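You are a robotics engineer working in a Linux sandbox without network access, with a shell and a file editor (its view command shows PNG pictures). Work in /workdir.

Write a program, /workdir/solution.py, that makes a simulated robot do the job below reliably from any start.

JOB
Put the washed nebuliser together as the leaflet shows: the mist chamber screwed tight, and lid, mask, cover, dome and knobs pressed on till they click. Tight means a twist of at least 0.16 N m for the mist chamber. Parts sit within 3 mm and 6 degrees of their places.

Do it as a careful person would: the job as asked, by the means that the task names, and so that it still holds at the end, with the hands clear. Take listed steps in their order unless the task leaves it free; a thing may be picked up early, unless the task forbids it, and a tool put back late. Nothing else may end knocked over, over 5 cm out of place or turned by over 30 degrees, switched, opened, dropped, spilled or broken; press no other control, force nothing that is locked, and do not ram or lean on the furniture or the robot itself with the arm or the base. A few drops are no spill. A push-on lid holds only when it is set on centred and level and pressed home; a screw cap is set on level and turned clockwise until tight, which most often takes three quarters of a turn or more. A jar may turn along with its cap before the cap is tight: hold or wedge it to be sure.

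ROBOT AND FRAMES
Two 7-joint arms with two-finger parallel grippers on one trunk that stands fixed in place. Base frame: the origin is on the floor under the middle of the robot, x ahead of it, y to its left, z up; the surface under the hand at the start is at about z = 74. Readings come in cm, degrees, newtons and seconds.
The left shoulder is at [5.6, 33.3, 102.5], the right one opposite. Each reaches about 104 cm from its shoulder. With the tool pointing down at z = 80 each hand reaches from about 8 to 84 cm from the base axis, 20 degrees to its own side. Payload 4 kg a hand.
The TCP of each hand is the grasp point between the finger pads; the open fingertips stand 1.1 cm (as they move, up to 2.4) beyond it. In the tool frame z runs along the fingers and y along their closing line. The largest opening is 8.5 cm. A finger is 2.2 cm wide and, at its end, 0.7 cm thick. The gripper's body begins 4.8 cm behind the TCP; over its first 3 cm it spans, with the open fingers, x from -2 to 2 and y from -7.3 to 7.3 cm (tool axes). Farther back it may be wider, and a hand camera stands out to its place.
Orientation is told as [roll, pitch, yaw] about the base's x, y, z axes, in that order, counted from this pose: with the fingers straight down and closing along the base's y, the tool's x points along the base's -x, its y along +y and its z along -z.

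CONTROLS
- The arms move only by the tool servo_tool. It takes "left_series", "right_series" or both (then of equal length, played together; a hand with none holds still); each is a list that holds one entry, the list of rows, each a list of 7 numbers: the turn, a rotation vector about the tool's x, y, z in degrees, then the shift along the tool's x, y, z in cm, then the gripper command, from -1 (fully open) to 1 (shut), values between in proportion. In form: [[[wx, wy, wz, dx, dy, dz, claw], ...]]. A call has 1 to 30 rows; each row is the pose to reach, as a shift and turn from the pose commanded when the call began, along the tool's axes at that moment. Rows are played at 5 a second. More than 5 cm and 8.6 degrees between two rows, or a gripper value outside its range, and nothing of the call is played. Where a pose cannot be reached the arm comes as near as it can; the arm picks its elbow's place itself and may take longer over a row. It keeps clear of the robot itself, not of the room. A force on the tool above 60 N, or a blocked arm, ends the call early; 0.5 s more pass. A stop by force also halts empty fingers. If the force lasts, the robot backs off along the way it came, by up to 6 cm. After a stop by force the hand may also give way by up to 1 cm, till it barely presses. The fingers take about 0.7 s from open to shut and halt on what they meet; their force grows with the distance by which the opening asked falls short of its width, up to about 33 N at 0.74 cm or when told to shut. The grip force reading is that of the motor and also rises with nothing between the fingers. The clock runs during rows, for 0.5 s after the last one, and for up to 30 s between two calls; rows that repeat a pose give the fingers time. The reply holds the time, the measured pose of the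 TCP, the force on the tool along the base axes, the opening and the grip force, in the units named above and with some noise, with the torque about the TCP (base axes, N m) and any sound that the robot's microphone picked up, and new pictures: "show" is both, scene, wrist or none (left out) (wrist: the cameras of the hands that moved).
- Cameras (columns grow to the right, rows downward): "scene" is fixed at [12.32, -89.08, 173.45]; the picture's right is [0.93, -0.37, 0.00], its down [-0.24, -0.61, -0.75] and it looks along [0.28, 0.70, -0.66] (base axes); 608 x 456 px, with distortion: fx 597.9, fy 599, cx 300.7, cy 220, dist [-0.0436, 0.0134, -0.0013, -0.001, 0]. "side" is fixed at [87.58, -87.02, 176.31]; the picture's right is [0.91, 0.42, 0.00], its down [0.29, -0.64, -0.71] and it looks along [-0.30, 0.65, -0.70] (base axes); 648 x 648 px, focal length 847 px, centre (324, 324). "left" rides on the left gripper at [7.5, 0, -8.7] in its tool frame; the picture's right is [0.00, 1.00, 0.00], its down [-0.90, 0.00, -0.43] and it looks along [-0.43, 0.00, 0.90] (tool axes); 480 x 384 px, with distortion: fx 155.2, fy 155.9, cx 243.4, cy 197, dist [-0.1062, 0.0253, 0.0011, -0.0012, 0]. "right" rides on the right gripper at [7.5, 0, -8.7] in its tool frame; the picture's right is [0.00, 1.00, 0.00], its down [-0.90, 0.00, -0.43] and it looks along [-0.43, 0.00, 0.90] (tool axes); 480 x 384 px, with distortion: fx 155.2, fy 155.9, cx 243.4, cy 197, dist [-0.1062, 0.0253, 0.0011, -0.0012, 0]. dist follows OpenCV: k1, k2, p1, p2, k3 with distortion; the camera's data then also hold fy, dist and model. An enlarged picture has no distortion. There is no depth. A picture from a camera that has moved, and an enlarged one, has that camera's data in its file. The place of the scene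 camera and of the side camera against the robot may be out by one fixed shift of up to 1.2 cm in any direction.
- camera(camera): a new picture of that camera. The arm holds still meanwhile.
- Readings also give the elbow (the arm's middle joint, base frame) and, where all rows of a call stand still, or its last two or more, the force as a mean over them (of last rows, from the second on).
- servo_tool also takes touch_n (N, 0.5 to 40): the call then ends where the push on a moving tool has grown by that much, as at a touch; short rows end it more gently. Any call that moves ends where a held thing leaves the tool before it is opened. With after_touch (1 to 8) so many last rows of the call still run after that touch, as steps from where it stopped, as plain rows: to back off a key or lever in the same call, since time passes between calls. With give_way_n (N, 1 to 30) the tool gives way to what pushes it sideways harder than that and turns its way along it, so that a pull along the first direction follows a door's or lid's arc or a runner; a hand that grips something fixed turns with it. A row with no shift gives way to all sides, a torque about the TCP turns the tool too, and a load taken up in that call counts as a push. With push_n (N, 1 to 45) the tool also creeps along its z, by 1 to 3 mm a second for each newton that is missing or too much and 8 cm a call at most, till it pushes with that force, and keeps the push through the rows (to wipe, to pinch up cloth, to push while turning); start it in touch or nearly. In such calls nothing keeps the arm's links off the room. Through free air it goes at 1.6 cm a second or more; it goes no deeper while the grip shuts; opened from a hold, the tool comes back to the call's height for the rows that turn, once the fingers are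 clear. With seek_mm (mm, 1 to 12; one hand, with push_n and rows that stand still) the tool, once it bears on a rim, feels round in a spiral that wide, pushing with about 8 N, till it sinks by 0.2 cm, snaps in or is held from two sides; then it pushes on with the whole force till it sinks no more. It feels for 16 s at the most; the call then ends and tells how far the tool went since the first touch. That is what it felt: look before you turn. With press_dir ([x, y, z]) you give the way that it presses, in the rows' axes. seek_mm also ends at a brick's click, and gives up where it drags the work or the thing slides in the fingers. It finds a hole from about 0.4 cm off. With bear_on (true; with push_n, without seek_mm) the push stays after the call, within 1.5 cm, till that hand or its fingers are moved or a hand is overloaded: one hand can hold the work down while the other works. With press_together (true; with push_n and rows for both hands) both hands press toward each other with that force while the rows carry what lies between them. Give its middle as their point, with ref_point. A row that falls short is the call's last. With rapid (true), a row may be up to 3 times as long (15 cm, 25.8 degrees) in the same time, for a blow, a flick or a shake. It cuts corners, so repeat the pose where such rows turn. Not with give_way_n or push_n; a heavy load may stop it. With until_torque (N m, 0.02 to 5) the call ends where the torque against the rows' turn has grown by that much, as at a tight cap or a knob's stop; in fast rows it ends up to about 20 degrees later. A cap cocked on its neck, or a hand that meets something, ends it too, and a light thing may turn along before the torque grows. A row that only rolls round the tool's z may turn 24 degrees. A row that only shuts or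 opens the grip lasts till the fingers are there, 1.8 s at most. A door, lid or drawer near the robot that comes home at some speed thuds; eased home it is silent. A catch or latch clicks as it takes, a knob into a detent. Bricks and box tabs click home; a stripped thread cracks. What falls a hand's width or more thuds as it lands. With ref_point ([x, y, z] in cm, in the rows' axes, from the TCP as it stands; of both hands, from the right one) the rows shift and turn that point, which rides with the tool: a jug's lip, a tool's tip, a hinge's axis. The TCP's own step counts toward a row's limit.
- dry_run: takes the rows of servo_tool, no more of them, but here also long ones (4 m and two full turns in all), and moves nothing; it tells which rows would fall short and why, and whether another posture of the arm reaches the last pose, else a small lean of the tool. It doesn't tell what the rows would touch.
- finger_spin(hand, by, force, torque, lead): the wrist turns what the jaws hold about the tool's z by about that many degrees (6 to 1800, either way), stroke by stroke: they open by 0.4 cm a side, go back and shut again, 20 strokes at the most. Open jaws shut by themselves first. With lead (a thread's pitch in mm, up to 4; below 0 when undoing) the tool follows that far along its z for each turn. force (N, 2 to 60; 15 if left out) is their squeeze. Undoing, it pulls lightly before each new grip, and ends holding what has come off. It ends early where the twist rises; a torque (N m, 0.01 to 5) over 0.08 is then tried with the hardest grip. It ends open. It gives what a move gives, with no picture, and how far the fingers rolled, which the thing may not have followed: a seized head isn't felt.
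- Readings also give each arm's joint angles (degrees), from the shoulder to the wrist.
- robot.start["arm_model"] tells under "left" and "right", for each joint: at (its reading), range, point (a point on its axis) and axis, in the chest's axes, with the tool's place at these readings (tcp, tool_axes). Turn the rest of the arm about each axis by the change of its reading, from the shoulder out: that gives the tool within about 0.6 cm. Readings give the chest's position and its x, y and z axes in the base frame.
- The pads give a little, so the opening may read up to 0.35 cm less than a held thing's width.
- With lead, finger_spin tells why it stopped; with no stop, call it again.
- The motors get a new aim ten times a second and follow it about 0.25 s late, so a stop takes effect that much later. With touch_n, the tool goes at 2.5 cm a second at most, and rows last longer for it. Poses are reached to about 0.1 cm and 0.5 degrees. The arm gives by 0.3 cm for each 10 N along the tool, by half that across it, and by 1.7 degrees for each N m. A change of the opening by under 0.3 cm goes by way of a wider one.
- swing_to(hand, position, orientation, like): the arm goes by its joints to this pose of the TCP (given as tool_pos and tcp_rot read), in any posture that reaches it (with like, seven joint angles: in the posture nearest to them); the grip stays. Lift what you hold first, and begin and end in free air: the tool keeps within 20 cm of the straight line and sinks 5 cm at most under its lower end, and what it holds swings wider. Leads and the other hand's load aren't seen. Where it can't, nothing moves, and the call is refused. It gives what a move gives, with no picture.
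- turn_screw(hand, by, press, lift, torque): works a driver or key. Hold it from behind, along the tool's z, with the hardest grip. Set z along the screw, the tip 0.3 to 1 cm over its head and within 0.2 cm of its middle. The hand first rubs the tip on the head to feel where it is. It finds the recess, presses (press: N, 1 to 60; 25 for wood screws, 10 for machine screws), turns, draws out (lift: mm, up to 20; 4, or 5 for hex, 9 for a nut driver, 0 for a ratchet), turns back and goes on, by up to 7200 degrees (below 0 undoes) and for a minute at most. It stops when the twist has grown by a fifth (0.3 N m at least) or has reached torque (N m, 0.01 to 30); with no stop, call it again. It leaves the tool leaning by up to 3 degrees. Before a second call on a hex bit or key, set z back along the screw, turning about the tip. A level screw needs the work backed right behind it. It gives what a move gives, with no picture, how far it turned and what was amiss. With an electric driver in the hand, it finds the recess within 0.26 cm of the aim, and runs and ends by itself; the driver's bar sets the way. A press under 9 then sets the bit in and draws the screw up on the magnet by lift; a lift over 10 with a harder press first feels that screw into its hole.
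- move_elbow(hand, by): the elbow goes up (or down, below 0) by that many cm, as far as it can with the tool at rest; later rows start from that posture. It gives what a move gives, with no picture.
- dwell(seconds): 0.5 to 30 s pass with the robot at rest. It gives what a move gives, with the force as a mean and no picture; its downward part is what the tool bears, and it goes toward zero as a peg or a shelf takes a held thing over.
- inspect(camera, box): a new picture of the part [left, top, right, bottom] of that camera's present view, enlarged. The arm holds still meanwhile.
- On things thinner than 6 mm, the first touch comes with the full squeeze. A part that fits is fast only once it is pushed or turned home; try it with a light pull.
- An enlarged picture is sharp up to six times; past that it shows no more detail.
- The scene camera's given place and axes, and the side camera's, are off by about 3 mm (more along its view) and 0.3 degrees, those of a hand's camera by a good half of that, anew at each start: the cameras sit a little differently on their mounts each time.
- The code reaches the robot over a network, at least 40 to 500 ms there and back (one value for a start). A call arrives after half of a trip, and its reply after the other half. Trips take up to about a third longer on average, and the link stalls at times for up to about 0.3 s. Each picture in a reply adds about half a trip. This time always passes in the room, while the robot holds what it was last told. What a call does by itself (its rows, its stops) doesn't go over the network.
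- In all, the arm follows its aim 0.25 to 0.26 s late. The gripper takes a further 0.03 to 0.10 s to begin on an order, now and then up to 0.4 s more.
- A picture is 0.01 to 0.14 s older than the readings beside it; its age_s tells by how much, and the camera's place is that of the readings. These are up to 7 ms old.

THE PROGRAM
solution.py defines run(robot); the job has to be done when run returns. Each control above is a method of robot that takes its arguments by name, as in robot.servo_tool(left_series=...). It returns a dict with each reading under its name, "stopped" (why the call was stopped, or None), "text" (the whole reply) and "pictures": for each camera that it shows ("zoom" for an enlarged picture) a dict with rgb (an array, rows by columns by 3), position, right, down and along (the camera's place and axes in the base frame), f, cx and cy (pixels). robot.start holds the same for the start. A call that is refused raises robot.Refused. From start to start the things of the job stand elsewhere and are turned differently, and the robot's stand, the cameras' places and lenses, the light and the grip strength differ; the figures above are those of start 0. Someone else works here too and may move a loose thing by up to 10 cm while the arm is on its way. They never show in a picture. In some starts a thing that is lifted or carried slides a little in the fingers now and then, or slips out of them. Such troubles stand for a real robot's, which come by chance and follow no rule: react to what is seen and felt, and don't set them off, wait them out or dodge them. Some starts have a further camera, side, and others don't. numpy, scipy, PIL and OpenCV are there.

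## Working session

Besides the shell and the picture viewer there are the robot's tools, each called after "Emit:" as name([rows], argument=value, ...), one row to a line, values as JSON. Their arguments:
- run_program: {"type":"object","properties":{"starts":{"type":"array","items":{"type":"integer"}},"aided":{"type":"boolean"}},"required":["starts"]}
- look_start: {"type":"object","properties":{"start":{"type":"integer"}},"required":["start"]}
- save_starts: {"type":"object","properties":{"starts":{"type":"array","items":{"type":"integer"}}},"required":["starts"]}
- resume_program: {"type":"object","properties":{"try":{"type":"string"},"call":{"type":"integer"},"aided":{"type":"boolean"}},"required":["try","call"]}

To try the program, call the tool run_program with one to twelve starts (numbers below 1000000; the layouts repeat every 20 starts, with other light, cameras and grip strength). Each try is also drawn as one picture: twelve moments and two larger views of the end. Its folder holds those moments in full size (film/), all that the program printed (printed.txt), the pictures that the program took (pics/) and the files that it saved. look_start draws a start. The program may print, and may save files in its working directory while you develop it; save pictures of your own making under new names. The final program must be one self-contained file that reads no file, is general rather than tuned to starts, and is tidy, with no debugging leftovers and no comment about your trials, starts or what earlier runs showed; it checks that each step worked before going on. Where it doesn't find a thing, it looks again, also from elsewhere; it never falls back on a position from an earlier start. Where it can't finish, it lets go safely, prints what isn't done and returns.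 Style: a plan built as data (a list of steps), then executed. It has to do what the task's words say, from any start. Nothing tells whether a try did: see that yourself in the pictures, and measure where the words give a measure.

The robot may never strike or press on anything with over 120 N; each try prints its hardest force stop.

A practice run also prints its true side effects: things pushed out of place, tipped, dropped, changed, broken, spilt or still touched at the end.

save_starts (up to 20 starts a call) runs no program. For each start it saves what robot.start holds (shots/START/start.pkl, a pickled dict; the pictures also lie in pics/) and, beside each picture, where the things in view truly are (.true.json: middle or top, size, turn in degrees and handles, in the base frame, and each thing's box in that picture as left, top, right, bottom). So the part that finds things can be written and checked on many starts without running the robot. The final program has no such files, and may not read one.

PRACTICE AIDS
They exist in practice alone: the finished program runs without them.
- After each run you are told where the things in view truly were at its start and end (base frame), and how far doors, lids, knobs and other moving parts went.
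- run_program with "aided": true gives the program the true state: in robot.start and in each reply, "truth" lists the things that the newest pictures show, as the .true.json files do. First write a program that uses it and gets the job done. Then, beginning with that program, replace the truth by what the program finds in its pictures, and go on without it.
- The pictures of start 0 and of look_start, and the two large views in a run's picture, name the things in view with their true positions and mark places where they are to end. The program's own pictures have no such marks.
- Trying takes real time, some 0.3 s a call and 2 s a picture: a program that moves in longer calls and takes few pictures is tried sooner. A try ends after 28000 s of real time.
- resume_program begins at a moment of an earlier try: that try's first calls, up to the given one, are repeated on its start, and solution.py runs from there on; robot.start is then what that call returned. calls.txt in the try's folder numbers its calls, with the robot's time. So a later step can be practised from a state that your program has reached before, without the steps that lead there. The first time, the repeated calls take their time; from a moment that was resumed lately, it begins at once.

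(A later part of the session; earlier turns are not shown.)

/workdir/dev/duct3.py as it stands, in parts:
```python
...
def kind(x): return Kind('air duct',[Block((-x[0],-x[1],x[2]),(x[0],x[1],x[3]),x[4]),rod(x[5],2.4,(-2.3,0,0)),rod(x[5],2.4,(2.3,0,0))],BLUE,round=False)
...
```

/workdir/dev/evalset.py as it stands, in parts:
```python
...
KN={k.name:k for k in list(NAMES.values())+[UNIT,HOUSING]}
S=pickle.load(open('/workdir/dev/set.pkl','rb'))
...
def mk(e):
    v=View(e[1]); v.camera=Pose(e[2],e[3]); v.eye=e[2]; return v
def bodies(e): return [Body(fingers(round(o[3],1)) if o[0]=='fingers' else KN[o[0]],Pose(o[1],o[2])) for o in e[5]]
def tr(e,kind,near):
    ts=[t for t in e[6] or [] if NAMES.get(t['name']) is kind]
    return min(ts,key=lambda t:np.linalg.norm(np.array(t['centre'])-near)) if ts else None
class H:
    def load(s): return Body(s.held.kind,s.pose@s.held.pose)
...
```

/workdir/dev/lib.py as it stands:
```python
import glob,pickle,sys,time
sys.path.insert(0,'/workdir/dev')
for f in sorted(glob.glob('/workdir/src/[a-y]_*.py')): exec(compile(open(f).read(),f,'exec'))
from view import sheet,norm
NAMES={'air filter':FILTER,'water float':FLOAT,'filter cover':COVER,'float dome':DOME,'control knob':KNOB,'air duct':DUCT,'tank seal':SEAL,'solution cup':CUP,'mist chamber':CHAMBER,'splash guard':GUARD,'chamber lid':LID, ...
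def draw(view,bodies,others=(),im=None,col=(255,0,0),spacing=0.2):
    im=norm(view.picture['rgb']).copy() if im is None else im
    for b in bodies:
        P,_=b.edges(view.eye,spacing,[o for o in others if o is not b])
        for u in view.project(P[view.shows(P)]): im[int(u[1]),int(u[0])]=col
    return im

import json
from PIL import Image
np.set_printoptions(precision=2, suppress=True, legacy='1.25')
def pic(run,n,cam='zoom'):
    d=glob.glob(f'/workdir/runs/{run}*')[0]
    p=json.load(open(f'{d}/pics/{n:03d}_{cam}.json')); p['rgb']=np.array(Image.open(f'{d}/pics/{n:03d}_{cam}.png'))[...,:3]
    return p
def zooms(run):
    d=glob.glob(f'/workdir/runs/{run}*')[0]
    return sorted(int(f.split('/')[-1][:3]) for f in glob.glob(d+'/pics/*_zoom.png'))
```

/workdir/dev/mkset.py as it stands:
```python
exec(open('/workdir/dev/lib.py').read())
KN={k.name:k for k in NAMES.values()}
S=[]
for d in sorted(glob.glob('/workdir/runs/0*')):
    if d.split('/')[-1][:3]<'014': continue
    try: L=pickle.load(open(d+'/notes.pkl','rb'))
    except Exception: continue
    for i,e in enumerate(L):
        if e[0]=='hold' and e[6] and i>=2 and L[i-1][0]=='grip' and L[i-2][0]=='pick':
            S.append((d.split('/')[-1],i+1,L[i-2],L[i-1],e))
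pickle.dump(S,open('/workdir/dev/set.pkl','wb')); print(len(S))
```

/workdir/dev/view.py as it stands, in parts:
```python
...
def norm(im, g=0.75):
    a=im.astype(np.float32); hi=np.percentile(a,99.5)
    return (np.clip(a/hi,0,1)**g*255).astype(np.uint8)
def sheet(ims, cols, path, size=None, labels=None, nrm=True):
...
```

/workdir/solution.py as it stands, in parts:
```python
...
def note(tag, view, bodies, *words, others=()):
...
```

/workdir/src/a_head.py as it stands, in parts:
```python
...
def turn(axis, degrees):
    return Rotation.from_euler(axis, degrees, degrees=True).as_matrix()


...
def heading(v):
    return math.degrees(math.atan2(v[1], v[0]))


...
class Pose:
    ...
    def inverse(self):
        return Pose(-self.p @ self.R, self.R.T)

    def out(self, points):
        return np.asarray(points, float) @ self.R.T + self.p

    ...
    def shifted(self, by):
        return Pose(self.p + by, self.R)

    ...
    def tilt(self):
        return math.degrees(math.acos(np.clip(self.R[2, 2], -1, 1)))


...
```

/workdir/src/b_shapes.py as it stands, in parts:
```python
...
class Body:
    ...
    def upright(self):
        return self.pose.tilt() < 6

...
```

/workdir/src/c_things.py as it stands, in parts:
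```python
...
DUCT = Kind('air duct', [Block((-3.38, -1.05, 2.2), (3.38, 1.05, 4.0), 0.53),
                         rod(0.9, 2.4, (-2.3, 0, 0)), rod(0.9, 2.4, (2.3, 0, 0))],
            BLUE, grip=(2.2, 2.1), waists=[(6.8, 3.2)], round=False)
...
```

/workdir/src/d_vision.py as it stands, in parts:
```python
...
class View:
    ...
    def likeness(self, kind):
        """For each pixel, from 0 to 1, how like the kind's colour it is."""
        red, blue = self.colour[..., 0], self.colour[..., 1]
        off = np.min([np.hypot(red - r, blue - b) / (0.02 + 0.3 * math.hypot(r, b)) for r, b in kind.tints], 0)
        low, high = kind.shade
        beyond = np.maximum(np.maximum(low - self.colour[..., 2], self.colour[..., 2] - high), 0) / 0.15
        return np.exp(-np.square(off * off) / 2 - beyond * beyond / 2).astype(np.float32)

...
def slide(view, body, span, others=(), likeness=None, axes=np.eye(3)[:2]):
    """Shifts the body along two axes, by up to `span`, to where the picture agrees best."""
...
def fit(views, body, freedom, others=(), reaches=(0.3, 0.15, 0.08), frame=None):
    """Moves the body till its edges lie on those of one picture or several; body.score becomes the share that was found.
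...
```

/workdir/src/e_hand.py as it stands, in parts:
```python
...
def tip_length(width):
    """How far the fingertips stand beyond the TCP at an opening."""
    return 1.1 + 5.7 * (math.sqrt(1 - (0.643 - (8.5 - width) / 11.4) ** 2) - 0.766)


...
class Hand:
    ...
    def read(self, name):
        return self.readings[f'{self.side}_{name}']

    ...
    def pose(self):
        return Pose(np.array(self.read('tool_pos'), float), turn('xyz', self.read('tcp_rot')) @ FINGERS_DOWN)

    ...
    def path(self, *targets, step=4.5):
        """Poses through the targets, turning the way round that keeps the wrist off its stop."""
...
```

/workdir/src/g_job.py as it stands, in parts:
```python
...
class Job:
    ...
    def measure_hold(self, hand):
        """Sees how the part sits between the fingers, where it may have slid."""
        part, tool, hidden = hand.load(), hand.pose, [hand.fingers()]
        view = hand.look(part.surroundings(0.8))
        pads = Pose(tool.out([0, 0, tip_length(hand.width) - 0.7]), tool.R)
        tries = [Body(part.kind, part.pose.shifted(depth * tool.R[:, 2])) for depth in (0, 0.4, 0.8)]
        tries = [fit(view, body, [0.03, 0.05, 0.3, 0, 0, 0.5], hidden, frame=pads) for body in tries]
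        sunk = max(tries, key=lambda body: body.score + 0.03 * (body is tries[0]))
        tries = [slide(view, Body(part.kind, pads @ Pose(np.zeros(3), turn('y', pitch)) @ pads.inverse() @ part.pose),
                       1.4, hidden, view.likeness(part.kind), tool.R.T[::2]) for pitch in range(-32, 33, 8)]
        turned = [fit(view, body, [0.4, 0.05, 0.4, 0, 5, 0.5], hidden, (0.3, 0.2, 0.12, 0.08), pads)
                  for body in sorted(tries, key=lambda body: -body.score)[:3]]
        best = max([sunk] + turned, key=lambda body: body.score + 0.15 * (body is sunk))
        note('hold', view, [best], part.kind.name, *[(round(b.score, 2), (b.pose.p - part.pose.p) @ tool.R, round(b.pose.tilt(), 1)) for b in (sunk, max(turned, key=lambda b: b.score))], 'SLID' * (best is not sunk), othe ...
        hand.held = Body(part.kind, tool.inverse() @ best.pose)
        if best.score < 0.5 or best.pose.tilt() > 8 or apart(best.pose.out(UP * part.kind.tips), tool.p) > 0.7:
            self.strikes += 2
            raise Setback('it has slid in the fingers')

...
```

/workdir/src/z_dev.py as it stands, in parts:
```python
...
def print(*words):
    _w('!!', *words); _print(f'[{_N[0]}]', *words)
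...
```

```bash
cd /workdir && python dev/sum.py 021; awk '/^#\[13\]/{p=1} /^#\[19\]/{p=0} p' runs/021_start42/log.txt | cut -c1-175
```

```text
== 021_start42
 | filte t1.17 t0.21 P2:0.22 c0.72,0.17 | float t0.04 P2:0.03 | cover t1.24 t0.04 P12:0.04 <FAKE POP> P12:0. P20:-0.02 P30:-0.26 <it did not click> H[16]0.87,-0.15,-0.28,0.3S t0.01 P12:0.01 | dome t1.28 t1.18 SEEK-0.05 P12:-0.05 | knob t1.04 t0.08 P12:0.08 | knob H[31]0.8,-0.02,-0.25,0.3 t0.25 P12:0.24 | duct t1.09 t-0.04 P2:-0.04 | seal t0.52 t-0.02 P2:-0.03 | cup t0.01 P2:-0. | chamb t0.35 <FAKE STUCK> spin100:0.01 <it did not screw down > | chamb t1.17 t0.47 spin523.0:0.12 | guard t1.93 t-0.06 P2:-0.06 | lid t0.52 t0.16 P12:0.03 | mask t1.88 t-0.09 P12:-0.07 c0.91,-0.13 <PULL control knob> | knob c0.91,-0.17 c0.88,-0.17 c0.07,0.01 | knob t0.03 P12:0.03 c0.91,-0.17 c0.89,-0.15 <The nebuliser is put t>
== 021_start48
 | filte t0.12 P2:0.12 | float t0.09 P2:0.09 | cover t1.23 t-0.04 P12:-0.05 <FAKE POP> P12:-0.12 P20:-0.12 P30:-0.62 <it did not click> H[16]0.85,-0.2,-0.53,1.4S t-0.08 P12:-0.08 | dome t0.46 t0.01 P12:0.01 | knob t1.11 t1.16 SEEK0.11 P12:0.11 | knob t0.99 t0.03 P12:0.02 | duct H[36]0.87,-0.05,0.16,0.4 t1.23 t0.05 P2:0.05 | seal t-0.01 P2:-0.01 | cup t0.03 P2:0.02 | chamb t1.11 t0.36 <FAKE STUCK> spin100:-0.07 <it did not screw down > | chamb t1.16 t0.37 spin532.0:0.05 | guard t0.28 P2:-0.12 | lid t0.52 t0.03 P12:-0. | mask t-0.03 P12:-0.04 c0.88,-0.13 <PULL control knob> | knob c0.93,-0.15 c0.91,-0.18 c0.11,-0. | knob t1.06 t-0. P12:-0. c0.93,-0.15 c0.81,-0.14 <The nebuliser is put t>
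== 021_start49
 | filte t1.26 t0.11 P2:0.1 | float H[8]0.87,-0.01,-0.26,0.3 t0.25 P2:0.24 | cover t1.12 t1.22 SEEK-0.05 P12:-0.05 <FAKE POP> P12:-0.13 P20:-0.13 P30:-0.15 <it did not click> t0.02 P12:0.01 | dome t0.03 P12:0.03 | knob t1.12 t0.09 P12:0.09 | knob t1.06 t1.04 SEEK0.04 P12:0.04 | duct t-0.04 P2:-0.05 | seal t0.17 P2:0.1 | cup t0.02 P2:0.02 | chamb t0.48 <FAKE STUCK> spin100:0.15 <it did not screw down > | chamb H[56]0.84,0.08,0.16,0.4 t1.55 t0.32 spin523.0:-0.08 | guard t2. t-0.02 P2:-0.03 | lid t0.55 t0.21 P12:0.17 P20:0.09 | mask t1.98 t2.03 SEEK0.02 P12:0.02 <PULL control knob> | knob c0.91,-0.16 c0.93,-0.16 c0.1,-0.04 | knob t0.04 P12:0.03 c0.91,-0.15 c0.94,-0.15 <The nebuliser is put t>
#[13] hold filter cover (0.87, array([-0.01,  0.02, -0.03]), 0.2) (0.88, array([-0.06,  0.02,  0.  ]), 1.0) 
#[14] base 0.87 [-0.05  0.04  0.  ]
185.9 r servo n=3  -> [60.05, -7.18, 86.97] [-0.1, -0.1, -150.0] F[0.0, 0.6, -0.2] w4.52 J[27, 48, 4, 66, -3, 66, 7]
187.1 r servo n=3  -> [59.82, -7.22, 86.19] [-0.1, -0.1, -150.0] F[-0.3, -0.2, 0.4] w4.52 J[27, 48, 4, 67, -3, 65, 7]
188.4 r servo n=3  -> [60.0, -7.22, 86.33] [-0.1, -0.1, -150.0] F[0.8, -0.9, -0.2] w4.52 J[27, 48, 4, 67, -3, 65, 7]
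189.6 r servo n=3  -> [60.0, -7.21, 86.33] [-0.1, -0.1, -150.5] F[-0.2, 0.0, 0.7] w4.52 J[27, 48, 4, 67, -3, 65, 6]
190.9 r servo n=3  -> [59.94, -7.3, 86.36] [-0.3, 0.4, -150.0] F[-0.4, 0.0, -0.8] w4.52 J[27, 48, 4, 68, -4, 64, 7]
192.1 r servo n=3  -> [59.85, -7.22, 86.23] [-0.1, -0.1, -150.0] F[0.1, -1.0, -0.2] w4.52 J[27, 48, 4, 67, -3, 65, 7]
194.5 r servo n=15 {'touch_n': 3} -> [59.95, -7.28, 85.05] [0.1, 0.1, -150.1] F[0.7, -1.1, -1.2] w4.52 J[27, 49, 4, 68, -3, 63, 7] stopped in row 8 (right hand): TOUCH
#    touch 3 [ 0.01 -0.06  1.24]
195.7 r servo n=3  -> [59.89, -7.18, 85.2] [0.0, 0.1, -150.1] F[-0.8, 0.9, -0.3] w4.52 J[27, 49, 4, 68, -3, 63, 7]
198.8 r servo n=13 {'touch_n': 7} -> [60.03, -7.27, 83.85] [0.0, -0.3, -150.1] F[1.9, -0.8, 0.3] w4.52 J[27, 50, 4, 68, -3, 62, 7] heard: snap stopped in row 12 (right hand): 
#    touch 7 [ 0.09 -0.05  0.04]
200.6 r servo n=6 {'push_n': 12} -> [60.03, -7.27, 83.85] [0.0, -0.2, -150.0] F[-1.5, -3.6, 12.5] w4.52 J[27, 50, 4, 68, -3, 62, 7]
#    press 12 [ 0.09 -0.05  0.04] snap
202.4 r servo n=6 {'push_n': 2} -> [60.03, -7.27, 83.85] [0.1, -0.2, -150.0] F[1.9, -1.4, 1.1] w4.52 J[27, 50, 4, 68, -3, 62, 7]
203.7 r servo n=2  -> [59.94, -7.23, 83.77] [0.1, -0.3, -150.0] F[0.2, 0.2, -0.2] w5.39 J[27, 50, 4, 68, -3, 62, 7]
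!! FAKE POP
204.9 r servo n=2  -> [60.0, -7.29, 83.81] [0.1, -0.2, -150.0] F[2.1, -1.5, 0.6] w4.53 J[27, 50, 4, 68, -3, 62, 7]
206.7 r servo n=6 {'push_n': 12} -> [60.0, -7.29, 83.81] [0.1, -0.1, -150.0] F[-1.9, -2.8, 11.6] w4.53 J[27, 50, 4, 68, -3, 62, 7]
#    press 12 [ 0.06 -0.07  0.  ] snappop
208.6 r servo n=6 {'push_n': 20} -> [60.01, -7.28, 83.79] [0.1, 0.1, -150.0] F[-4.6, -5.0, 19.4] w4.53 J[27, 50, 4, 69, -3, 62, 7]
#    press 20 [ 0.07 -0.06 -0.02] snappop
210.4 r servo n=6 {'push_n': 30} -> [60.06, -7.25, 83.55] [0.1, 0.4, -150.0] F[-6.1, -6.1, 27.8] w4.53 J[27, 50, 4, 69, -3, 61, 7]
#    press 30 [ 0.12 -0.03 -0.26] snappop
!! filter cover: it did not click
212.3 r servo n=6  -> [59.92, -7.19, 87.58] [0.0, -0.3, -150.1] F[0.5, 0.3, -0.5] w4.53 J[27, 48, 4, 66, -3, 67, 6] heard: pop
215.0 r servo n=10  -> [54.92, -6.99, 100.9] [-0.3, 0.1, -90.2] F[0.9, -0.4, 0.3] w4.53 J[22, 36, -12, 63, 7, 82, 58]
#[15] unit 0.67 [-0.09 -0.1   0.  ]
220.2 r servo n=16  -> [59.77, -7.43, 88.59] [-0.1, 0.4, 165.2] F[-0.3, 0.6, -0.2] w4.53 J[32, 46, 12, 67, -10, 68, -34]
#[16] hold filter cover (0.51, array([-0.01, -0.01,  0.88]), 0.2) (0.87, array([-0.15, -0.02, -0.28]), 0.3) SLID
#[17] base 0.82 [-0.08  0.09  0.  ]
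222.7 r servo n=3  -> [59.94, -7.41, 86.77] [-0.1, 0.4, 165.2] F[-0.2, 0.3, 0.2] w4.53 J[31, 48, 12, 68, -10, 65, -34]
224.0 r servo n=3  -> [59.79, -7.3, 86.07] [-0.1, 0.4, 165.2] F[-0.8, -0.5, -0.1] w4.53 J[31, 48, 12, 69, -10, 64, -34]
225.2 r servo n=3  -> [59.87, -7.39, 86.03] [-0.1, 0.4, 165.2] F[-0.1, -0.5, -0.4] w4.53 J[31, 48, 12, 68, -10, 64, -34]
228.9 r servo n=16 {'touch_n': 3} -> [59.86, -7.43, 83.54] [0.0, 0.2, 165.2] F[2.4, 0.4, -1.6] w4.53 J[31, 50, 12, 70, -10, 61, -33] heard: snap stopped in row 15 (right hand)
#    touch 3 [ 0.03 -0.06  0.01]
230.7 r servo n=6 {'push_n': 12} -> [59.86, -7.43, 83.54] [0.0, 0.3, 165.2] F[-2.7, -4.3, 11.4] w4.53 J[31, 50, 12, 70, -10, 61, -34]
#    press 12 [ 0.03 -0.06  0.01] snap
232.6 r servo n=6 {'push_n': 2} -> [59.86, -7.43, 83.54] [0.0, 0.4, 165.1] F[-1.0, -2.8, 2.6] w4.53 J[31, 50, 12, 70, -10, 61, -34]
233.8 r servo n=2  -> [59.88, -7.31, 83.51] [0.0, 0.4, 165.2] F[0.2, 0.8, -0.4] w5.41 J[31, 50, 12, 70, -10, 61, -34]
235.4 r servo n=5  -> [59.79, -7.3, 89.2] [0.0, 0.4, 165.1] F[0.3, 0.6, 0.3] w5.41 J[31, 46, 12, 66, -9, 69, -34]
#[18] check 0.9 [ 0.01 -0.04 -0.  ] 0.5
238.9 r servo n=7  -> [47.4, -20.91, 88.15] [-0.2, -0.2, -165.0] F[-0.8, -0.4, -0.2] w5.22 J[19, 28, 4, 104, -3, 49, 2]
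242.2 r servo n=5 {'touch_n': 6} -> [47.45, -20.8, 82.1] [0.1, 0.1, -165.0] F[-0.4, -0.1, 0.3] w5.22 J[19, 34, 4, 107, -3, 39, 2]
```

```bash
cd /workdir && for s in 42 48 49; do echo == $s; awk '/PULL/{p=1} p' runs/021_start$s/log.txt | grep -v -E " servo | swing " | cut -c1-110; done; awk '/^#\[52\]/{p=1} /^#\[55\]/{p=0} p' runs/021_start42/log.txt | cut -c1-260
```

```text
== 42
!! PULL control knob
#[74] pick control knob right 0.99 [0.1  0.04 0.  ] 0.4 0.8
#[75] grip 0.99 [ 0.01 -0.01 -0.  ]
#    down [37.61  0.02 74.86] 0 73.99 2.0
#[76] unit 0.79 [ 0.06 -0.01  0.  ]
#[77] check 0.91 [ 0.07  0.05 -0.17] 0.4
#[78] check 0.88 [-0.05  0.06 -0.17] 0.4
#[79] check 0.94 [-0.06  0.05  0.03] 0.3
#[80] check 0.07 [ 0.51 -0.32  0.01] 0.0
#[81] unit 0.77 [0.01 0.   0.  ]
#[82] examine control knob 0.42 0.6 [50.86 -3.82 81.86] [51.53 -8.38 83.48] 98
#[83] examine control knob 0.42 0.6 [50.86 -3.82 81.86] [51.53 -8.38 83.48] 98
#[84] examine control knob 0.42 0.6 [50.86 -3.82 81.86] [51.53 -8.38 83.48] 98
#[85] check 0.96 [0.   0.05 0.02] 0.4
#[86] check 0.99 [ 0.02  0.06 -0.07] 1.2
#[87] search control knob [] [array([37.37,  0.08, 75.2 ])]
#[88] examine control knob 0.94 0.78 [37.37  0.08 75.2 ] [37.61  0.03 74.9 ] 1
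#[89] examine control knob 0.94 0.78 [37.37  0.08 75.2 ] [37.61  0.03 74.9 ] 1
#[90] examine control knob 0.94 0.78 [37.37  0.08 75.2 ] [37.61  0.03 74.9 ] 1
#[91] pick control knob right 0.99 [0.03 0.01 0.  ] 2.0 2.0
#[92] grip 0.97 [0. 0. 0.]
#[93] hold control knob (0.93, array([ 0.01, -0.02, -0.  ]), 0.4) (0.88, array([-0.14, -0.03,  0.11]), 2.9) 
#[94] base 0.88 [0.   0.05 0.  ]
#    touch 3 [ 0.05 -0.01  0.03]
#    press 12 [ 0.04 -0.01  0.03] snap
#[95] check 0.95 [-0.01  0.02  0.04] 0.6
#[96] unit 0.77 [-0.   -0.07  0.  ]
#[97] check 0.91 [ 0.06  0.07 -0.17] 0.3
#[98] check 0.89 [-0.09  0.09 -0.15] 0.6
#[99] check 0.96 [-0.09  0.09  0.05] 0.2
#[100] check 0.96 [-0.08  0.06  0.03] 0.8
#[101] check 0.95 [-0.06  0.07 -0.01] 0.0
#[102] check 0.9 [-0.08  0.03 -0.01] 0.3
!! The nebuliser is put together.
== 48
!! PULL control knob
#[74] pick control knob right 0.97 [-0.07  0.05  0.  ] 0.4 0.8
#[75] grip 0.98 [-0.02  0.11 -0.  ]
#    down [32.6   7.67 74.9 ] 0 74.02 2.0
#[76] unit 0.77 [-0.01 -0.05  0.  ]
#[77] check 0.93 [-0.04  0.06 -0.15] 0.1
#[78] check 0.91 [-0.06 -0.   -0.18] 0.5
#[79] check 0.94 [-0.05  0.08  0.03] 0.2
#[80] check 0.11 [ 0.54 -0.47 -0.  ] 0.2
#[81] unit 0.75 [0.   0.01 0.  ]
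#[82] examine control knob 0.89 0.1 [43.02 -7.88 81.86] [ 43.4  -12.97  81.77] 2
#[83] examine control knob 0.89 0.1 [43.02 -7.88 81.86] [ 43.4  -12.97  81.77] 2
#[84] examine control knob 0.89 0.1 [43.02 -7.88 81.86] [ 43.4  -12.97  81.77] 2
#[85] check 0.97 [-0.06  0.04  0.01] 0.2
#[86] check 0.99 [-0.04  0.05 -0.09] 1.0
#[87] search control knob [] [array([32.37,  7.85, 75.2 ]), array([32.06,  8.88, 75.2 ]), array([32.7 ,  6.78,
#[88] examine control knob 0.89 0.82 [32.37  7.85 75.2 ] [32.62  7.66 74.87] 3
#[89] examine control knob 0.89 0.82 [32.37  7.85 75.2 ] [32.62  7.66 74.87] 3
#[90] examine control knob 0.89 0.82 [32.37  7.85 75.2 ] [32.62  7.66 74.87] 3
#[91] pick control knob left 0.99 [-0.02  0.02  0.  ] 2.0 2.0
#[92] grip 0.98 [-0.02 -0.06  0.  ]
#[93] hold control knob (0.94, array([0.01, 0.04, 0.  ]), 0.5) (0.96, array([-0.  ,  0.04,  0.06]), 5.7) 
#[94] base 0.85 [-0.01  0.13  0.  ]
#    touch 3 [ 0.05 -0.12  1.06]
#    touch 7 [ 0.05 -0.01 -0.  ]
#    press 12 [ 0.04 -0.01 -0.  ] snap
#[95] check 0.95 [ 0.01 -0.03  0.04] 0.4
#[96] unit 0.66 [-0.15 -0.11  0.  ]
#[97] check 0.93 [-0.06  0.06 -0.15] 0.2
#[98] check 0.81 [ 0.09  0.01 -0.14] 1.4
#[99] check 0.95 [ 0.33 -0.06  0.05] 0.3
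#[100] check 0.98 [ 0.16 -0.11 -0.02] 1.0
#[101] check 0.97 [ 0.15  0.01 -0.01] 0.0
#[102] check 0.88 [ 0.3   0.11 -0.02] 0.2
!! The nebuliser is put together.
== 49
!! PULL control knob
#[74] pick control knob right 0.96 [0.06 0.07 0.  ] 0.4 0.8
#[75] grip 0.91 [-0.02  0.07  0.  ]
#    down [64.81 -5.05 74.86] 0 73.99 1.8
#[76] unit 0.88 [0.06 0.03 0.  ]
#[77] check 0.91 [-0.13  0.08 -0.16] 0.1
#[78] check 0.93 [-0.11  0.01 -0.16] 0.7
#[79] check 0.97 [-0.04  0.06  0.02] 0.3
#[80] check 0.1 [-0.46  0.55 -0.04] 0.1
#[81] unit 0.79 [-0.01  0.    0.  ]
#[82] examine control knob 0.94 0.13 [44.18 -8.86 81.86] [ 44.57 -14.05  81.92] 2
#[83] examine control knob 0.94 0.13 [44.18 -8.86 81.86] [ 44.57 -14.05  81.92] 2
#[84] examine control knob 0.94 0.13 [44.18 -8.86 81.86] [ 44.57 -14.05  81.92] 2
#[85] check 0.98 [-0.05  0.06  0.01] 0.2
#[86] check 0.98 [-0.01  0.03 -0.06] 1.1
#[87] search control knob [] [array([65.01, -4.94, 75.2 ])]
#[88] examine control knob 0.95 0.78 [65.01 -4.94 75.2 ] [64.86 -5.06 74.88] 0
#[89] examine control knob 0.95 0.78 [65.01 -4.94 75.2 ] [64.86 -5.06 74.88] 0
#[90] examine control knob 0.95 0.78 [65.01 -4.94 75.2 ] [64.86 -5.06 74.88] 0
#[91] pick control knob right 0.99 [ 0.   -0.03  0.  ] 1.9 2.0
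#[92] grip 1.0 [ 0.03  0.09 -0.  ]
#[93] hold control knob (0.94, array([-0.01, -0.01, -0.06]), 0.5) (0.95, array([-0.15, -0.02,  0.15]), 5.0) 
#[94] base 0.75 [-0.04  0.02  0.  ]
#    touch 3 [0.08 0.01 0.04]
#    press 12 [0.08 0.   0.03] snap
#[95] check 0.97 [0.01 0.01 0.02] 0.6
#[96] unit 0.79 [ 0.04 -0.05  0.  ]
#[97] check 0.91 [-0.14  0.1  -0.15] 0.1
#[98] check 0.94 [-0.11  0.01 -0.15] 0.6
#[99] check 0.96 [-0.04  0.07  0.01] 0.3
#[100] check 0.93 [-0.04  0.06  0.05] 0.1
#[101] check 0.96 [-0.04  0.04 -0.01] 0.2
#[102] check 0.85 [-0.06  0.05 -0.02] 0.1
!! The nebuliser is put together.
#[52] base 0.67 [-0.01 -0.01  0.  ]
460.7 l servo n=3  -> [54.66, 6.6, 92.98] [-0.1, -0.1, 149.8] F[-0.5, -0.2, -1.3] w5.71 J[37, 39, 15, 74, -10, 69, 9]
462.0 l servo n=3  -> [54.66, 6.42, 92.25] [-0.1, -0.1, 149.8] F[0.3, 0.3, -0.7] w5.71 J[37, 39, 15, 74, -10, 68, 9]
463.2 l servo n=3  -> [54.74, 6.52, 92.26] [-0.1, 0.0, 149.8] F[0.3, 0.1, -0.8] w5.71 J[37, 39, 15, 74, -10, 68, 9]
467.7 l servo n=22 {'touch_n': 3} -> [54.72, 6.64, 88.76] [-0.1, -0.1, 149.8] F[-0.3, -0.2, -0.1] w5.71 J[36, 41, 14, 77, -11, 63, 10] stopped in row 19 (left hand): TOUCH
#    touch 3 [-0.02  0.09  0.35]
469.6 l servo n=6 {'push_n': 6} -> [54.72, 6.64, 88.76] [-0.1, -0.1, 149.8] F[-3.5, 2.3, 4.8] w5.71 J[36, 41, 14, 77, -10, 63, 10]
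471.4 l servo n=6 {'push_n': 2} -> [54.72, 6.63, 88.76] [-0.1, -0.1, 149.8] F[-2.1, 2.6, 2.4] w5.71 J[36, 41, 14, 77, -10, 63, 10]
514.4 l finge n=0 {'hand': 'left', 'by': 720, 'force': 20, 'torque': 0.26, 'lead': 3} -> [54.82, 6.53, 88.42] [0.2, 0.0, 29.1] F[-0.2, -0.6, -0.8] w7.18 J[14, 44, -27, 76, 20, 65, 108] fingers rolled: 512.0 strokes: 5 stopped: the twist at the wrist rose to th
!! FAKE STUCK
#    spin 100 the twist at the wrist rose to the torque asked for [ 0.08 -0.02  0.01]
559.3 l finge n=0 {'hand': 'left', 'by': -720, 'force': 30, 'lead': -3} -> [54.9, 6.63, 89.53] [-0.1, -0.1, -20.8] F[0.7, 0.6, -0.7] w5.82 J[51, 46, 44, 77, -32, 70, -164] fingers rolled: -670.0 strokes: 4 stopped: it has come off its thread and is still held
560.3 l servo n=2  -> [54.9, 6.63, 89.52] [-0.1, -0.1, -20.8] F[-0.1, 0.1, 0.6] w5.82 J[51, 46, 44, 77, -32, 70, -164]
!! mist chamber: it did not screw down tight
562.2 l servo n=6  -> [54.88, 6.67, 95.55] [-0.1, -0.1, -20.8] F[-0.3, -0.2, -0.4] w5.82 J[51, 42, 46, 71, -30, 78, -166]
567.5 l servo n=22  -> [54.84, 7.53, 99.08] [-0.1, 0.3, 175.8] F[-0.2, 0.9, -1.0] w5.82 J[31, 35, 7, 68, -4, 77, -21]
570.5 l servo n=12  -> [54.84, 8.0, 101.01] [0.1, 0.2, 90.1] F[-0.6, -0.4, -0.5] w5.82 J[21, 35, -12, 65, 7, 81, 58]
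#[53] unit 0.78 [0.1  0.01 0.  ]
574.8 l servo n=9  -> [37.49, 0.1, 88.01] [-0.3, 0.3, 140.2] F[-0.8, -0.7, -0.4] w5.82 J[45, 30, -2, 99, 2, 50, -8]
577.7 l servo n=4 {'touch_n': 6} -> [37.53, -0.11, 82.84] [0.2, 0.2, 139.6] F[-0.3, -0.2, -0.6] w5.82 J[44, 35, -2, 102, 2, 42, -7]
579.5 l servo n=6 {'touch_n': 4} -> [37.58, -0.05, 80.89] [-0.3, 0.7, 140.1] F[0.3, 0.2, -0.7] w5.82 J[45, 37, -2, 103, 2, 39, -8]
580.8 l servo n=8 {'touch_n': 4} -> [37.59, -0.06, 80.66] [-0.3, 0.7, 140.1] F[0.2, -0.3, -0.5] w5.82 J[45, 37, -2, 103, 2, 39, -8] stopped in row 3 (left hand): TOUCH
#    down [37.56 -0.02 77.88] 0 74.13 2.0
582.0 l servo n=2  -> [37.59, -0.06, 80.66] [-0.3, 0.7, 140.1] F[0.2, 0.1, -0.1] w7.83 J[45, 37, -2, 103, 2, 39, -8]
584.0 l servo n=7  -> [37.67, -0.04, 89.43] [-0.3, 0.7, 140.1] F[-0.2, 0.6, -0.2] w7.83 J[45, 29, -2, 98, 2, 52, -8]
588.1 l servo n=14  -> [37.7, 50.09, 103.84] [0.3, 0.1, 90.0] F[0.7, 0.7, -0.1] w7.83 J[-34, 9, -7, 99, 1, 73, 117]
592.2 r servo n=14  -> [37.91, 0.06, 88.31] [-0.1, -0.2, -134.9] F[0.3, -0.8, 0.0] w7.78 J[40, 31, -8, 98, 5, 52, -5]
594.0 r servo n=3 {'touch_n': 6} -> [37.46, -0.11, 85.76] [0.3, 0.3, -134.8] F[0.4, 0.5, -0.4] w7.78 J[41, 32, -8, 101, 6, 47, -6]
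#[54] pick mist chamber right 0.88 [-0.02 -0.06  0.  ] 2.0 2.0
595.5 r servo n=2  -> [37.37, -0.19, 84.3] [-0.2, -0.2, -135.4] F[-0.3, -0.4, -0.1] w7.78 J[41, 34, -8, 101, 6, 45, -7]
597.9 r servo n=6 {'touch_n': 4} -> [37.55, 0.02, 80.45] [-0.2, -0.2, -134.8] F[0.9, 0.0, 0.5] w7.78 J[41, 38, -7, 102, 7, 40, -7]
599.4 r servo n=2  -> [37.53, -0.03, 80.46] [-0.2, 0.3, -134.8] F[0.3, -0.2, 0.2] w5.76 J[41, 38, -7, 103, 7, 39, -7]
```

```bash
cd /workdir && grep -h -o "heard: [a-z, ]*" runs/0*/log.txt | sed 's/ stopped.*//; s/ fingers.*//' | sort | uniq -c; python - <<'E'
import sys,glob,numpy as np
sys.path.insert(0,'/workdir/dev')
from view import *
fs=[]
for s,ns in ((42,(30,31)),(49,(7,8))):
    for n in ns: fs+=glob.glob(f'runs/021_start{s}/n{n:03d}*.jpg')
sheet([np.array(Image.open(f)) for f in fs],4,'/workdir/v/a.png',size=(480,384),labels=[f[9:-4] for f in fs],nrm=False)
E
grep -E '^#\[(30|31)\]' runs/021_start42/log.txt; grep -E '^#\[(7|8)\]' runs/021_start49/log.txt
```

```text
      8 heard: pop
    195 heard: snap
     29 heard: thud
      2 heard: thud, thud
#[30] grip 0.97 [ 0.01 -0.02 -0.  ]
#[31] hold control knob (0.8, array([-0.02,  0.06, -0.25]), 0.3) (0.87, array([-0.26,  0.04,  0.08]), 5.2) 
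#[7] grip 0.95 [-0.04  0.07 -0.  ]
#[8] hold water float (0.87, array([-0.01,  0.01, -0.26]), 0.3) (0.96, array([-0.15,  0.  ,  0.02]), 1.6) 
```

View /workdir/v/a.png

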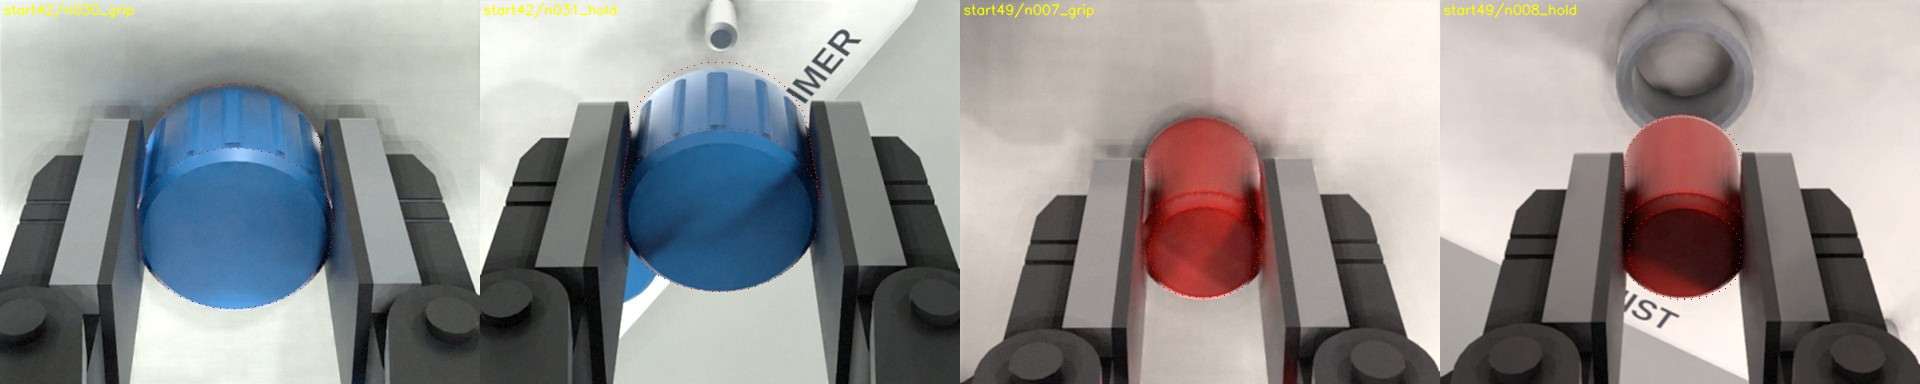

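```bash
cd /workdir && OMP_NUM_THREADS=1 python dev/mkset.py && cat > dev/cand.py <<'E'
src=open('/workdir/dev/evalset.py').read().split('def one(k)')[0]; exec(src)
def one(k):
    d,n,P,G,Hd=S[k]; kind=KN[P[4][0][0]]
    b=Body(kind,Pose(*P[4][0][1:3])); th=tr(Hd,kind,Body(kind,Pose(*Hd[4][0][1:3])).middle); t=tr(P,kind,b.middle)
    if not th or not t or not b.upright() or (d,n) in (('019_start2',87),('019_start3',61),('017_start12',52)): return None
    if kind is DUCT:
        v=mk(P); b=fit(v,slide(v,b,1.2,bodies(P),v.likeness(kind)),[.4,.4,0,0,0,10],bodies(P))
    f=bodies(G)[0]; R=b.pose.R if not kind.round else turn('z',heading(f.pose.R[:,1])-90)
    g=fit(mk(G),Body(kind,Pose(b.pose.p,R)),[.2,.2,0,0,0,2*(not kind.round)],[f])
    F=bodies(Hd)[0]; tool=F.pose; view=mk(Hd); hidden=[F]; part=Body(kind,tool@f.pose.inverse()@g.pose)
    pads=Pose(tool.out([0,0,tip_length(round(Hd[5][0][3],1))-.7]),tool.R); C={}
    for depth in (0,.4,.8):
        C[f'z{depth}']=fit(view,Body(kind,part.pose.shifted(depth*tool.R[:,2])),[.03,.05,.3,0,0,.5],hidden,frame=pads)
    C['same']=fit(view,Body(kind,part.pose),[.03,.05,.03,0,0,.5],hidden,frame=pads)
    C['x']=fit(view,Body(kind,part.pose),[.3,.05,.03,0,0,.5],hidden,frame=pads)
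    C['xz']=fit(view,slide(view,Body(kind,part.pose),1.0,hidden,view.likeness(kind),tool.R.T[::2]),[.3,.05,.3,0,0,.5],hidden,frame=pads)
    tries=[slide(view,Body(kind,pads@Pose(np.zeros(3),turn('y',p))@pads.inverse()@part.pose),1.4,hidden,view.likeness(kind),tool.R.T[::2]) for p in range(-32,33,8)]
    C['turn']=max([fit(view,b,[.4,.05,.4,0,5,.5],hidden,(.3,.2,.12,.08),pads) for b in sorted(tries,key=lambda b:-b.score)[:3]],key=lambda b:b.score)
    return d,n,kind.name,(np.array(th['centre'])-part.middle)@tool.R,th['tilt'],{k:(b.score,(np.array(th['centre'])-b.middle)@tool.R,b.pose.tilt(),(b.middle-part.middle)@tool.R) for k,b in C.items()}
with Pool(2) as p: R=[r for r in p.map(one,range(len(S)),4) if r]
pickle.dump(R,open('/workdir/dev/cand.pkl','wb'))
for r in R:
    if np.linalg.norm(r[3][::2])>.22 or r[4]>2: print(r[0][4:],r[1],r[2].split()[1],r[3],r[4],' '.join(f"{k}:{v[0]:.2f}/{v[1][0]:.2f},{v[1][2]:.2f}" for k,v in r[5].items() if k not in('z0.8','same')))
E
time OMP_NUM_THREADS=1 python dev/cand.py
```

```text
376
start0 42 seal [ 0.19 -0.08 -0.12] 0 z0:0.95/0.12,-0.05 z0.4:0.56/0.22,-0.39 x:0.94/0.11,-0.05 xz:0.94/0.04,0.04 turn:0.95/0.04,0.05
start0 56 chamber [ 0.24 -0.1   0.  ] 1 z0:0.80/0.16,0.05 z0.4:0.49/0.16,-0.29 x:0.80/0.15,0.06 xz:0.67/0.08,0.23 turn:0.80/0.15,0.07
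start4 48 chamber [ 0.22  0.01 -0.05] 0 z0:0.82/0.19,-0.03 z0.4:0.53/0.17,-0.37 x:0.82/0.19,-0.03 xz:0.66/0.10,0.16 turn:0.69/0.08,0.19
start6 33 duct [-0.03  0.04  0.28] 0 z0:0.77/0.02,0.06 z0.4:0.77/0.02,0.06 x:0.72/0.05,0.27 xz:0.72/0.61,-0.47 turn:0.73/0.24,1.30
start8 35 duct [ 0.02 -0.02  0.38] 0 z0:0.77/0.01,0.10 z0.4:0.91/0.05,-0.06 x:0.71/-0.09,0.37 xz:0.90/0.07,-0.08 turn:0.90/0.10,0.05
start10 38 seal [ 0.32 -0.05 -0.17] 1 z0:0.96/0.27,-0.08 z0.4:0.57/0.35,-0.43 x:0.95/0.29,-0.12 xz:0.94/0.22,-0.02 turn:0.97/0.19,0.03
start12 68 seal [ 0.23  0.07 -0.1 ] 1 z0:0.83/0.18,-0.10 z0.4:0.69/0.20,-0.19 x:0.93/0.14,-0.07 xz:0.96/0.08,0.02 turn:0.97/0.06,0.04
start14 275 chamber [ 0.39 -0.12  0.21] 15 z0:0.30/0.38,0.04 z0.4:0.35/0.38,-0.25 x:0.27/0.28,0.20 xz:0.48/-0.46,0.26 turn:0.69/-0.17,0.06
start18 132 chamber [0.28 0.08 0.4 ] 17 z0:0.31/0.27,0.29 z0.4:0.38/0.25,-0.04 x:0.29/0.23,0.38 xz:0.46/-0.22,0.15 turn:0.67/0.11,0.12
start18 48 chamber [0.12 0.06 0.77] 0 z0:0.45/0.10,0.78 z0.4:0.69/0.09,0.22 x:0.45/0.09,0.78 xz:0.82/0.12,-0.04 turn:0.84/0.12,-0.05
start1 55 duct [ 0.09 -0.05  0.42] 0 z0:0.76/0.08,0.41 z0.4:0.83/0.14,-0.01 x:0.76/0.08,0.42 xz:0.87/0.23,-0.11 turn:0.89/0.24,0.06
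start4 32 dome [ 0.04 -0.02 -0.23] 0 z0:0.91/0.04,-0.07 z0.4:0.28/0.04,-0.53 x:0.79/0.12,-0.22 xz:0.72/-0.00,-0.01 turn:0.89/0.14,-0.16
start40 20 dome [-0.04 -0.01 -0.17] 3 z0:0.61/-0.04,0.04 z0.4:0.45/-0.05,-0.51 x:0.42/0.11,-0.16 xz:0.69/0.59,-0.60 turn:0.95/0.10,-0.12
start40 37 duct [-0.03 -0.02  0.44] 0 z0:0.76/-0.05,0.41 z0.4:0.82/0.01,-0.06 x:0.75/-0.07,0.44 xz:0.89/0.10,-0.15 turn:0.87/0.04,-0.06
start53 58 lid [-0.2   0.08  0.1 ] 1 z0:0.94/-0.15,0.10 z0.4:0.52/-0.18,-0.10 x:0.94/-0.14,0.09 xz:0.94/-0.13,0.05 turn:0.96/-0.13,0.04
start55 44 duct [ 0.06 -0.    0.23] 1 z0:0.90/-0.01,0.02 z0.4:0.90/-0.01,0.01 x:0.75/-0.10,0.21 xz:0.89/-0.04,0.06 turn:0.89/-0.08,0.11
start49 56 chamber [ 0.18 -0.07  0.21] 1 z0:0.68/0.09,0.28 z0.4:0.84/0.10,0.05 x:0.69/0.06,0.27 xz:0.67/0.02,0.25 turn:0.83/0.08,0.07
real	3m12.251s
user	5m53.574s
sys	0m12.625s
```

```bash
cd /workdir && cat > dev/rules.py <<'E'
import pickle,numpy as np
np.set_printoptions(precision=2,suppress=True)
R=pickle.load(open('/workdir/dev/cand.pkl','rb'))
def ev(name,bonus):
    E=[]
    for r in R:
        C=r[5]; k=max(bonus,key=lambda k:C[k][0]+bonus[k]); E.append((abs(C[k][1][0]),abs(C[k][1][2]),abs(C[k][2]-r[4])))
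    E=np.array(E); print(name.ljust(22),'rms',np.sqrt((E**2).mean(0)),'x',np.sort(E[:,0])[-4:],'z',np.sort(E[:,1])[-4:],'t',np.sort(E[:,2])[-4:])
ev('now',{'z0':.18,'z0.4':.15,'z0.8':.15,'turn':0})
for bx in (.12,.15,.18):
    ev(f'+x {bx}',{'z0':.18,'z0.4':.15,'z0.8':.15,'x':bx,'turn':0})
    ev(f'+same+x {bx}',{'same':.2,'z0':.18,'z0.4':.15,'z0.8':.15,'x':bx,'turn':0})
ev('+xz',{'z0':.18,'z0.4':.15,'z0.8':.15,'xz':.1,'turn':0})
ev('x,z',{'x':.18,'z0':.16,'z0.4':.15,'z0.8':.15,'turn':0})
ev('x,z .06',{'x':.18,'z0':.16,'z0.4':.15,'z0.8':.15,'turn':0.06})
E
python dev/rules.py
```

```text
now                    rms [0.07 0.07 0.53] x [0.18 0.19 0.19 0.27] z [0.21 0.22 0.26 0.31] t [1.59 1.9  2.3  5.79]
+x 0.12                rms [0.07 0.07 0.51] x [0.18 0.19 0.19 0.27] z [0.19 0.2  0.22 0.26] t [1.   1.59 1.9  5.79]
+same+x 0.12           rms [0.07 0.06 0.51] x [0.19 0.19 0.19 0.3 ] z [0.19 0.19 0.19 0.26] t [1.   1.59 1.9  5.79]
+x 0.15                rms [0.07 0.07 0.51] x [0.18 0.19 0.19 0.27] z [0.19 0.19 0.2  0.22] t [1.   1.59 1.9  5.79]
+same+x 0.15           rms [0.07 0.06 0.51] x [0.19 0.19 0.19 0.3 ] z [0.16 0.19 0.19 0.19] t [1.   1.59 1.9  5.79]
+x 0.18                rms [0.07 0.06 0.51] x [0.19 0.2  0.21 0.27] z [0.19 0.19 0.2  0.22] t [1.   1.59 1.9  5.79]
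+same+x 0.18           rms [0.07 0.06 0.51] x [0.19 0.19 0.21 0.3 ] z [0.14 0.19 0.19 0.19] t [1.   1.59 1.9  5.79]
+xz                    rms [0.07 0.07 0.51] x [0.18 0.19 0.19 0.27] z [0.2  0.22 0.24 0.26] t [1.   1.59 1.9  5.79]
x,z                    rms [0.07 0.06 0.51] x [0.19 0.2  0.21 0.29] z [0.19 0.2  0.21 0.22] t [1.   1.59 1.9  5.79]
x,z .06                rms [0.08 0.06 0.58] x [0.19 0.2  0.21 0.29] z [0.2  0.2  0.21 0.22] t [1.9  1.91 4.74 5.79]
```

```bash
cd /workdir && python - <<'E'
s=open('/workdir/src/g_job.py').read()
a=s.index('        tries = [Body(part.kind, part.pose.shifted(depth'); b=s.index('        hand.held = Body(part.kind, tool.inverse() @ best.pose)')
s=s[:a]+'''        level = [fit(view, Body(part.kind, part.pose.shifted(depth * tool.R[:, 2])),
                     [aside, 0.05, down, 0, 0, 0.5], hidden, frame=pads)
                 for depth, aside, down in ((0, 0.3, 0.03), (0, 0.03, 0.3), (0.4, 0.03, 0.3), (0.8, 0.03, 0.3))]
        tipped = [slide(view, Body(part.kind, pads @ Pose(np.zeros(3), turn('y', pitch)) @ pads.inverse() @ part.pose),
                        1.4, hidden, view.likeness(part.kind), tool.R.T[::2]) for pitch in range(-32, 33, 8)]
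        tipped = [fit(view, body, [0.4, 0.05, 0.4, 0, 5, 0.5], hidden, (0.3, 0.2, 0.12, 0.08), pads)
                  for body in best_of(tipped, 3)]
        best = max(level + tipped, key=lambda body: body.score + 0.15 * (body in level) + 0.03 * (body in level[:2]))
        note('hold', view, [best], part.kind.name, *[(round(b.score, 2), (b.pose.p - part.pose.p) @ tool.R, round(b.pose.tilt(), 1)) for b in (best if best in level else best_of(level, 1)[0], best_of(tipped, 1)[0])], 'SLID' * (best in tipped), others=hidden)
'''+s[b:]
open('/workdir/src/g_job.py','w').write(s)
E
cat > final.sh <<'E'
cd /workdir; cat src/[a-y]_*.py | grep -v -E '^\s*(for view in views: )?note\(' > solution.py; python -m pyflakes solution.py; python -c "import solution"
E
grep -n "key=lambda body: -\?body.score" src/*.py | cut -c1-170; echo; sh final.sh; awk 'length>120' solution.py | wc -l; python -m pycodestyle --version; python -m black --version
```

```text
src/d_vision.py:192:    return fit(view, max(tries, key=lambda body: body.score), [0.5, 0.5, 0, 0, 0, 2], others)
src/d_vision.py:209:                     for body in sorted(tries, key=lambda body: -body.score)[:2]]
src/d_vision.py:210:            seen = max(tries, key=lambda body: body.score)
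src/d_vision.py:237:        body = max(tries, key=lambda body: body.score)
src/d_vision.py:277:        tries = sorted(tries, key=lambda body: -body.score)[:keep]
src/f_bench.py:83:        for body in sorted(found, key=lambda body: -body.score):
src/g_job.py:255:        best = max(level + tipped, key=lambda body: body.score + 0.15 * (body in level) + 0.03 * (body in level[:2]))
src/g_job.py:268:        seen = max((fit(view, body, freedom, hidden) for body in tries), key=lambda body: body.score)
src/g_job.py:373:        seen = max((fit(view, body, [0.1, 0.1, 0.15, 1, 1, 0], hidden) for body in tries), key=lambda body: body.score)
28
python3.13: No module named pyflakes
python3.13: No module named pycodestyle
python3.13: No module named black
```

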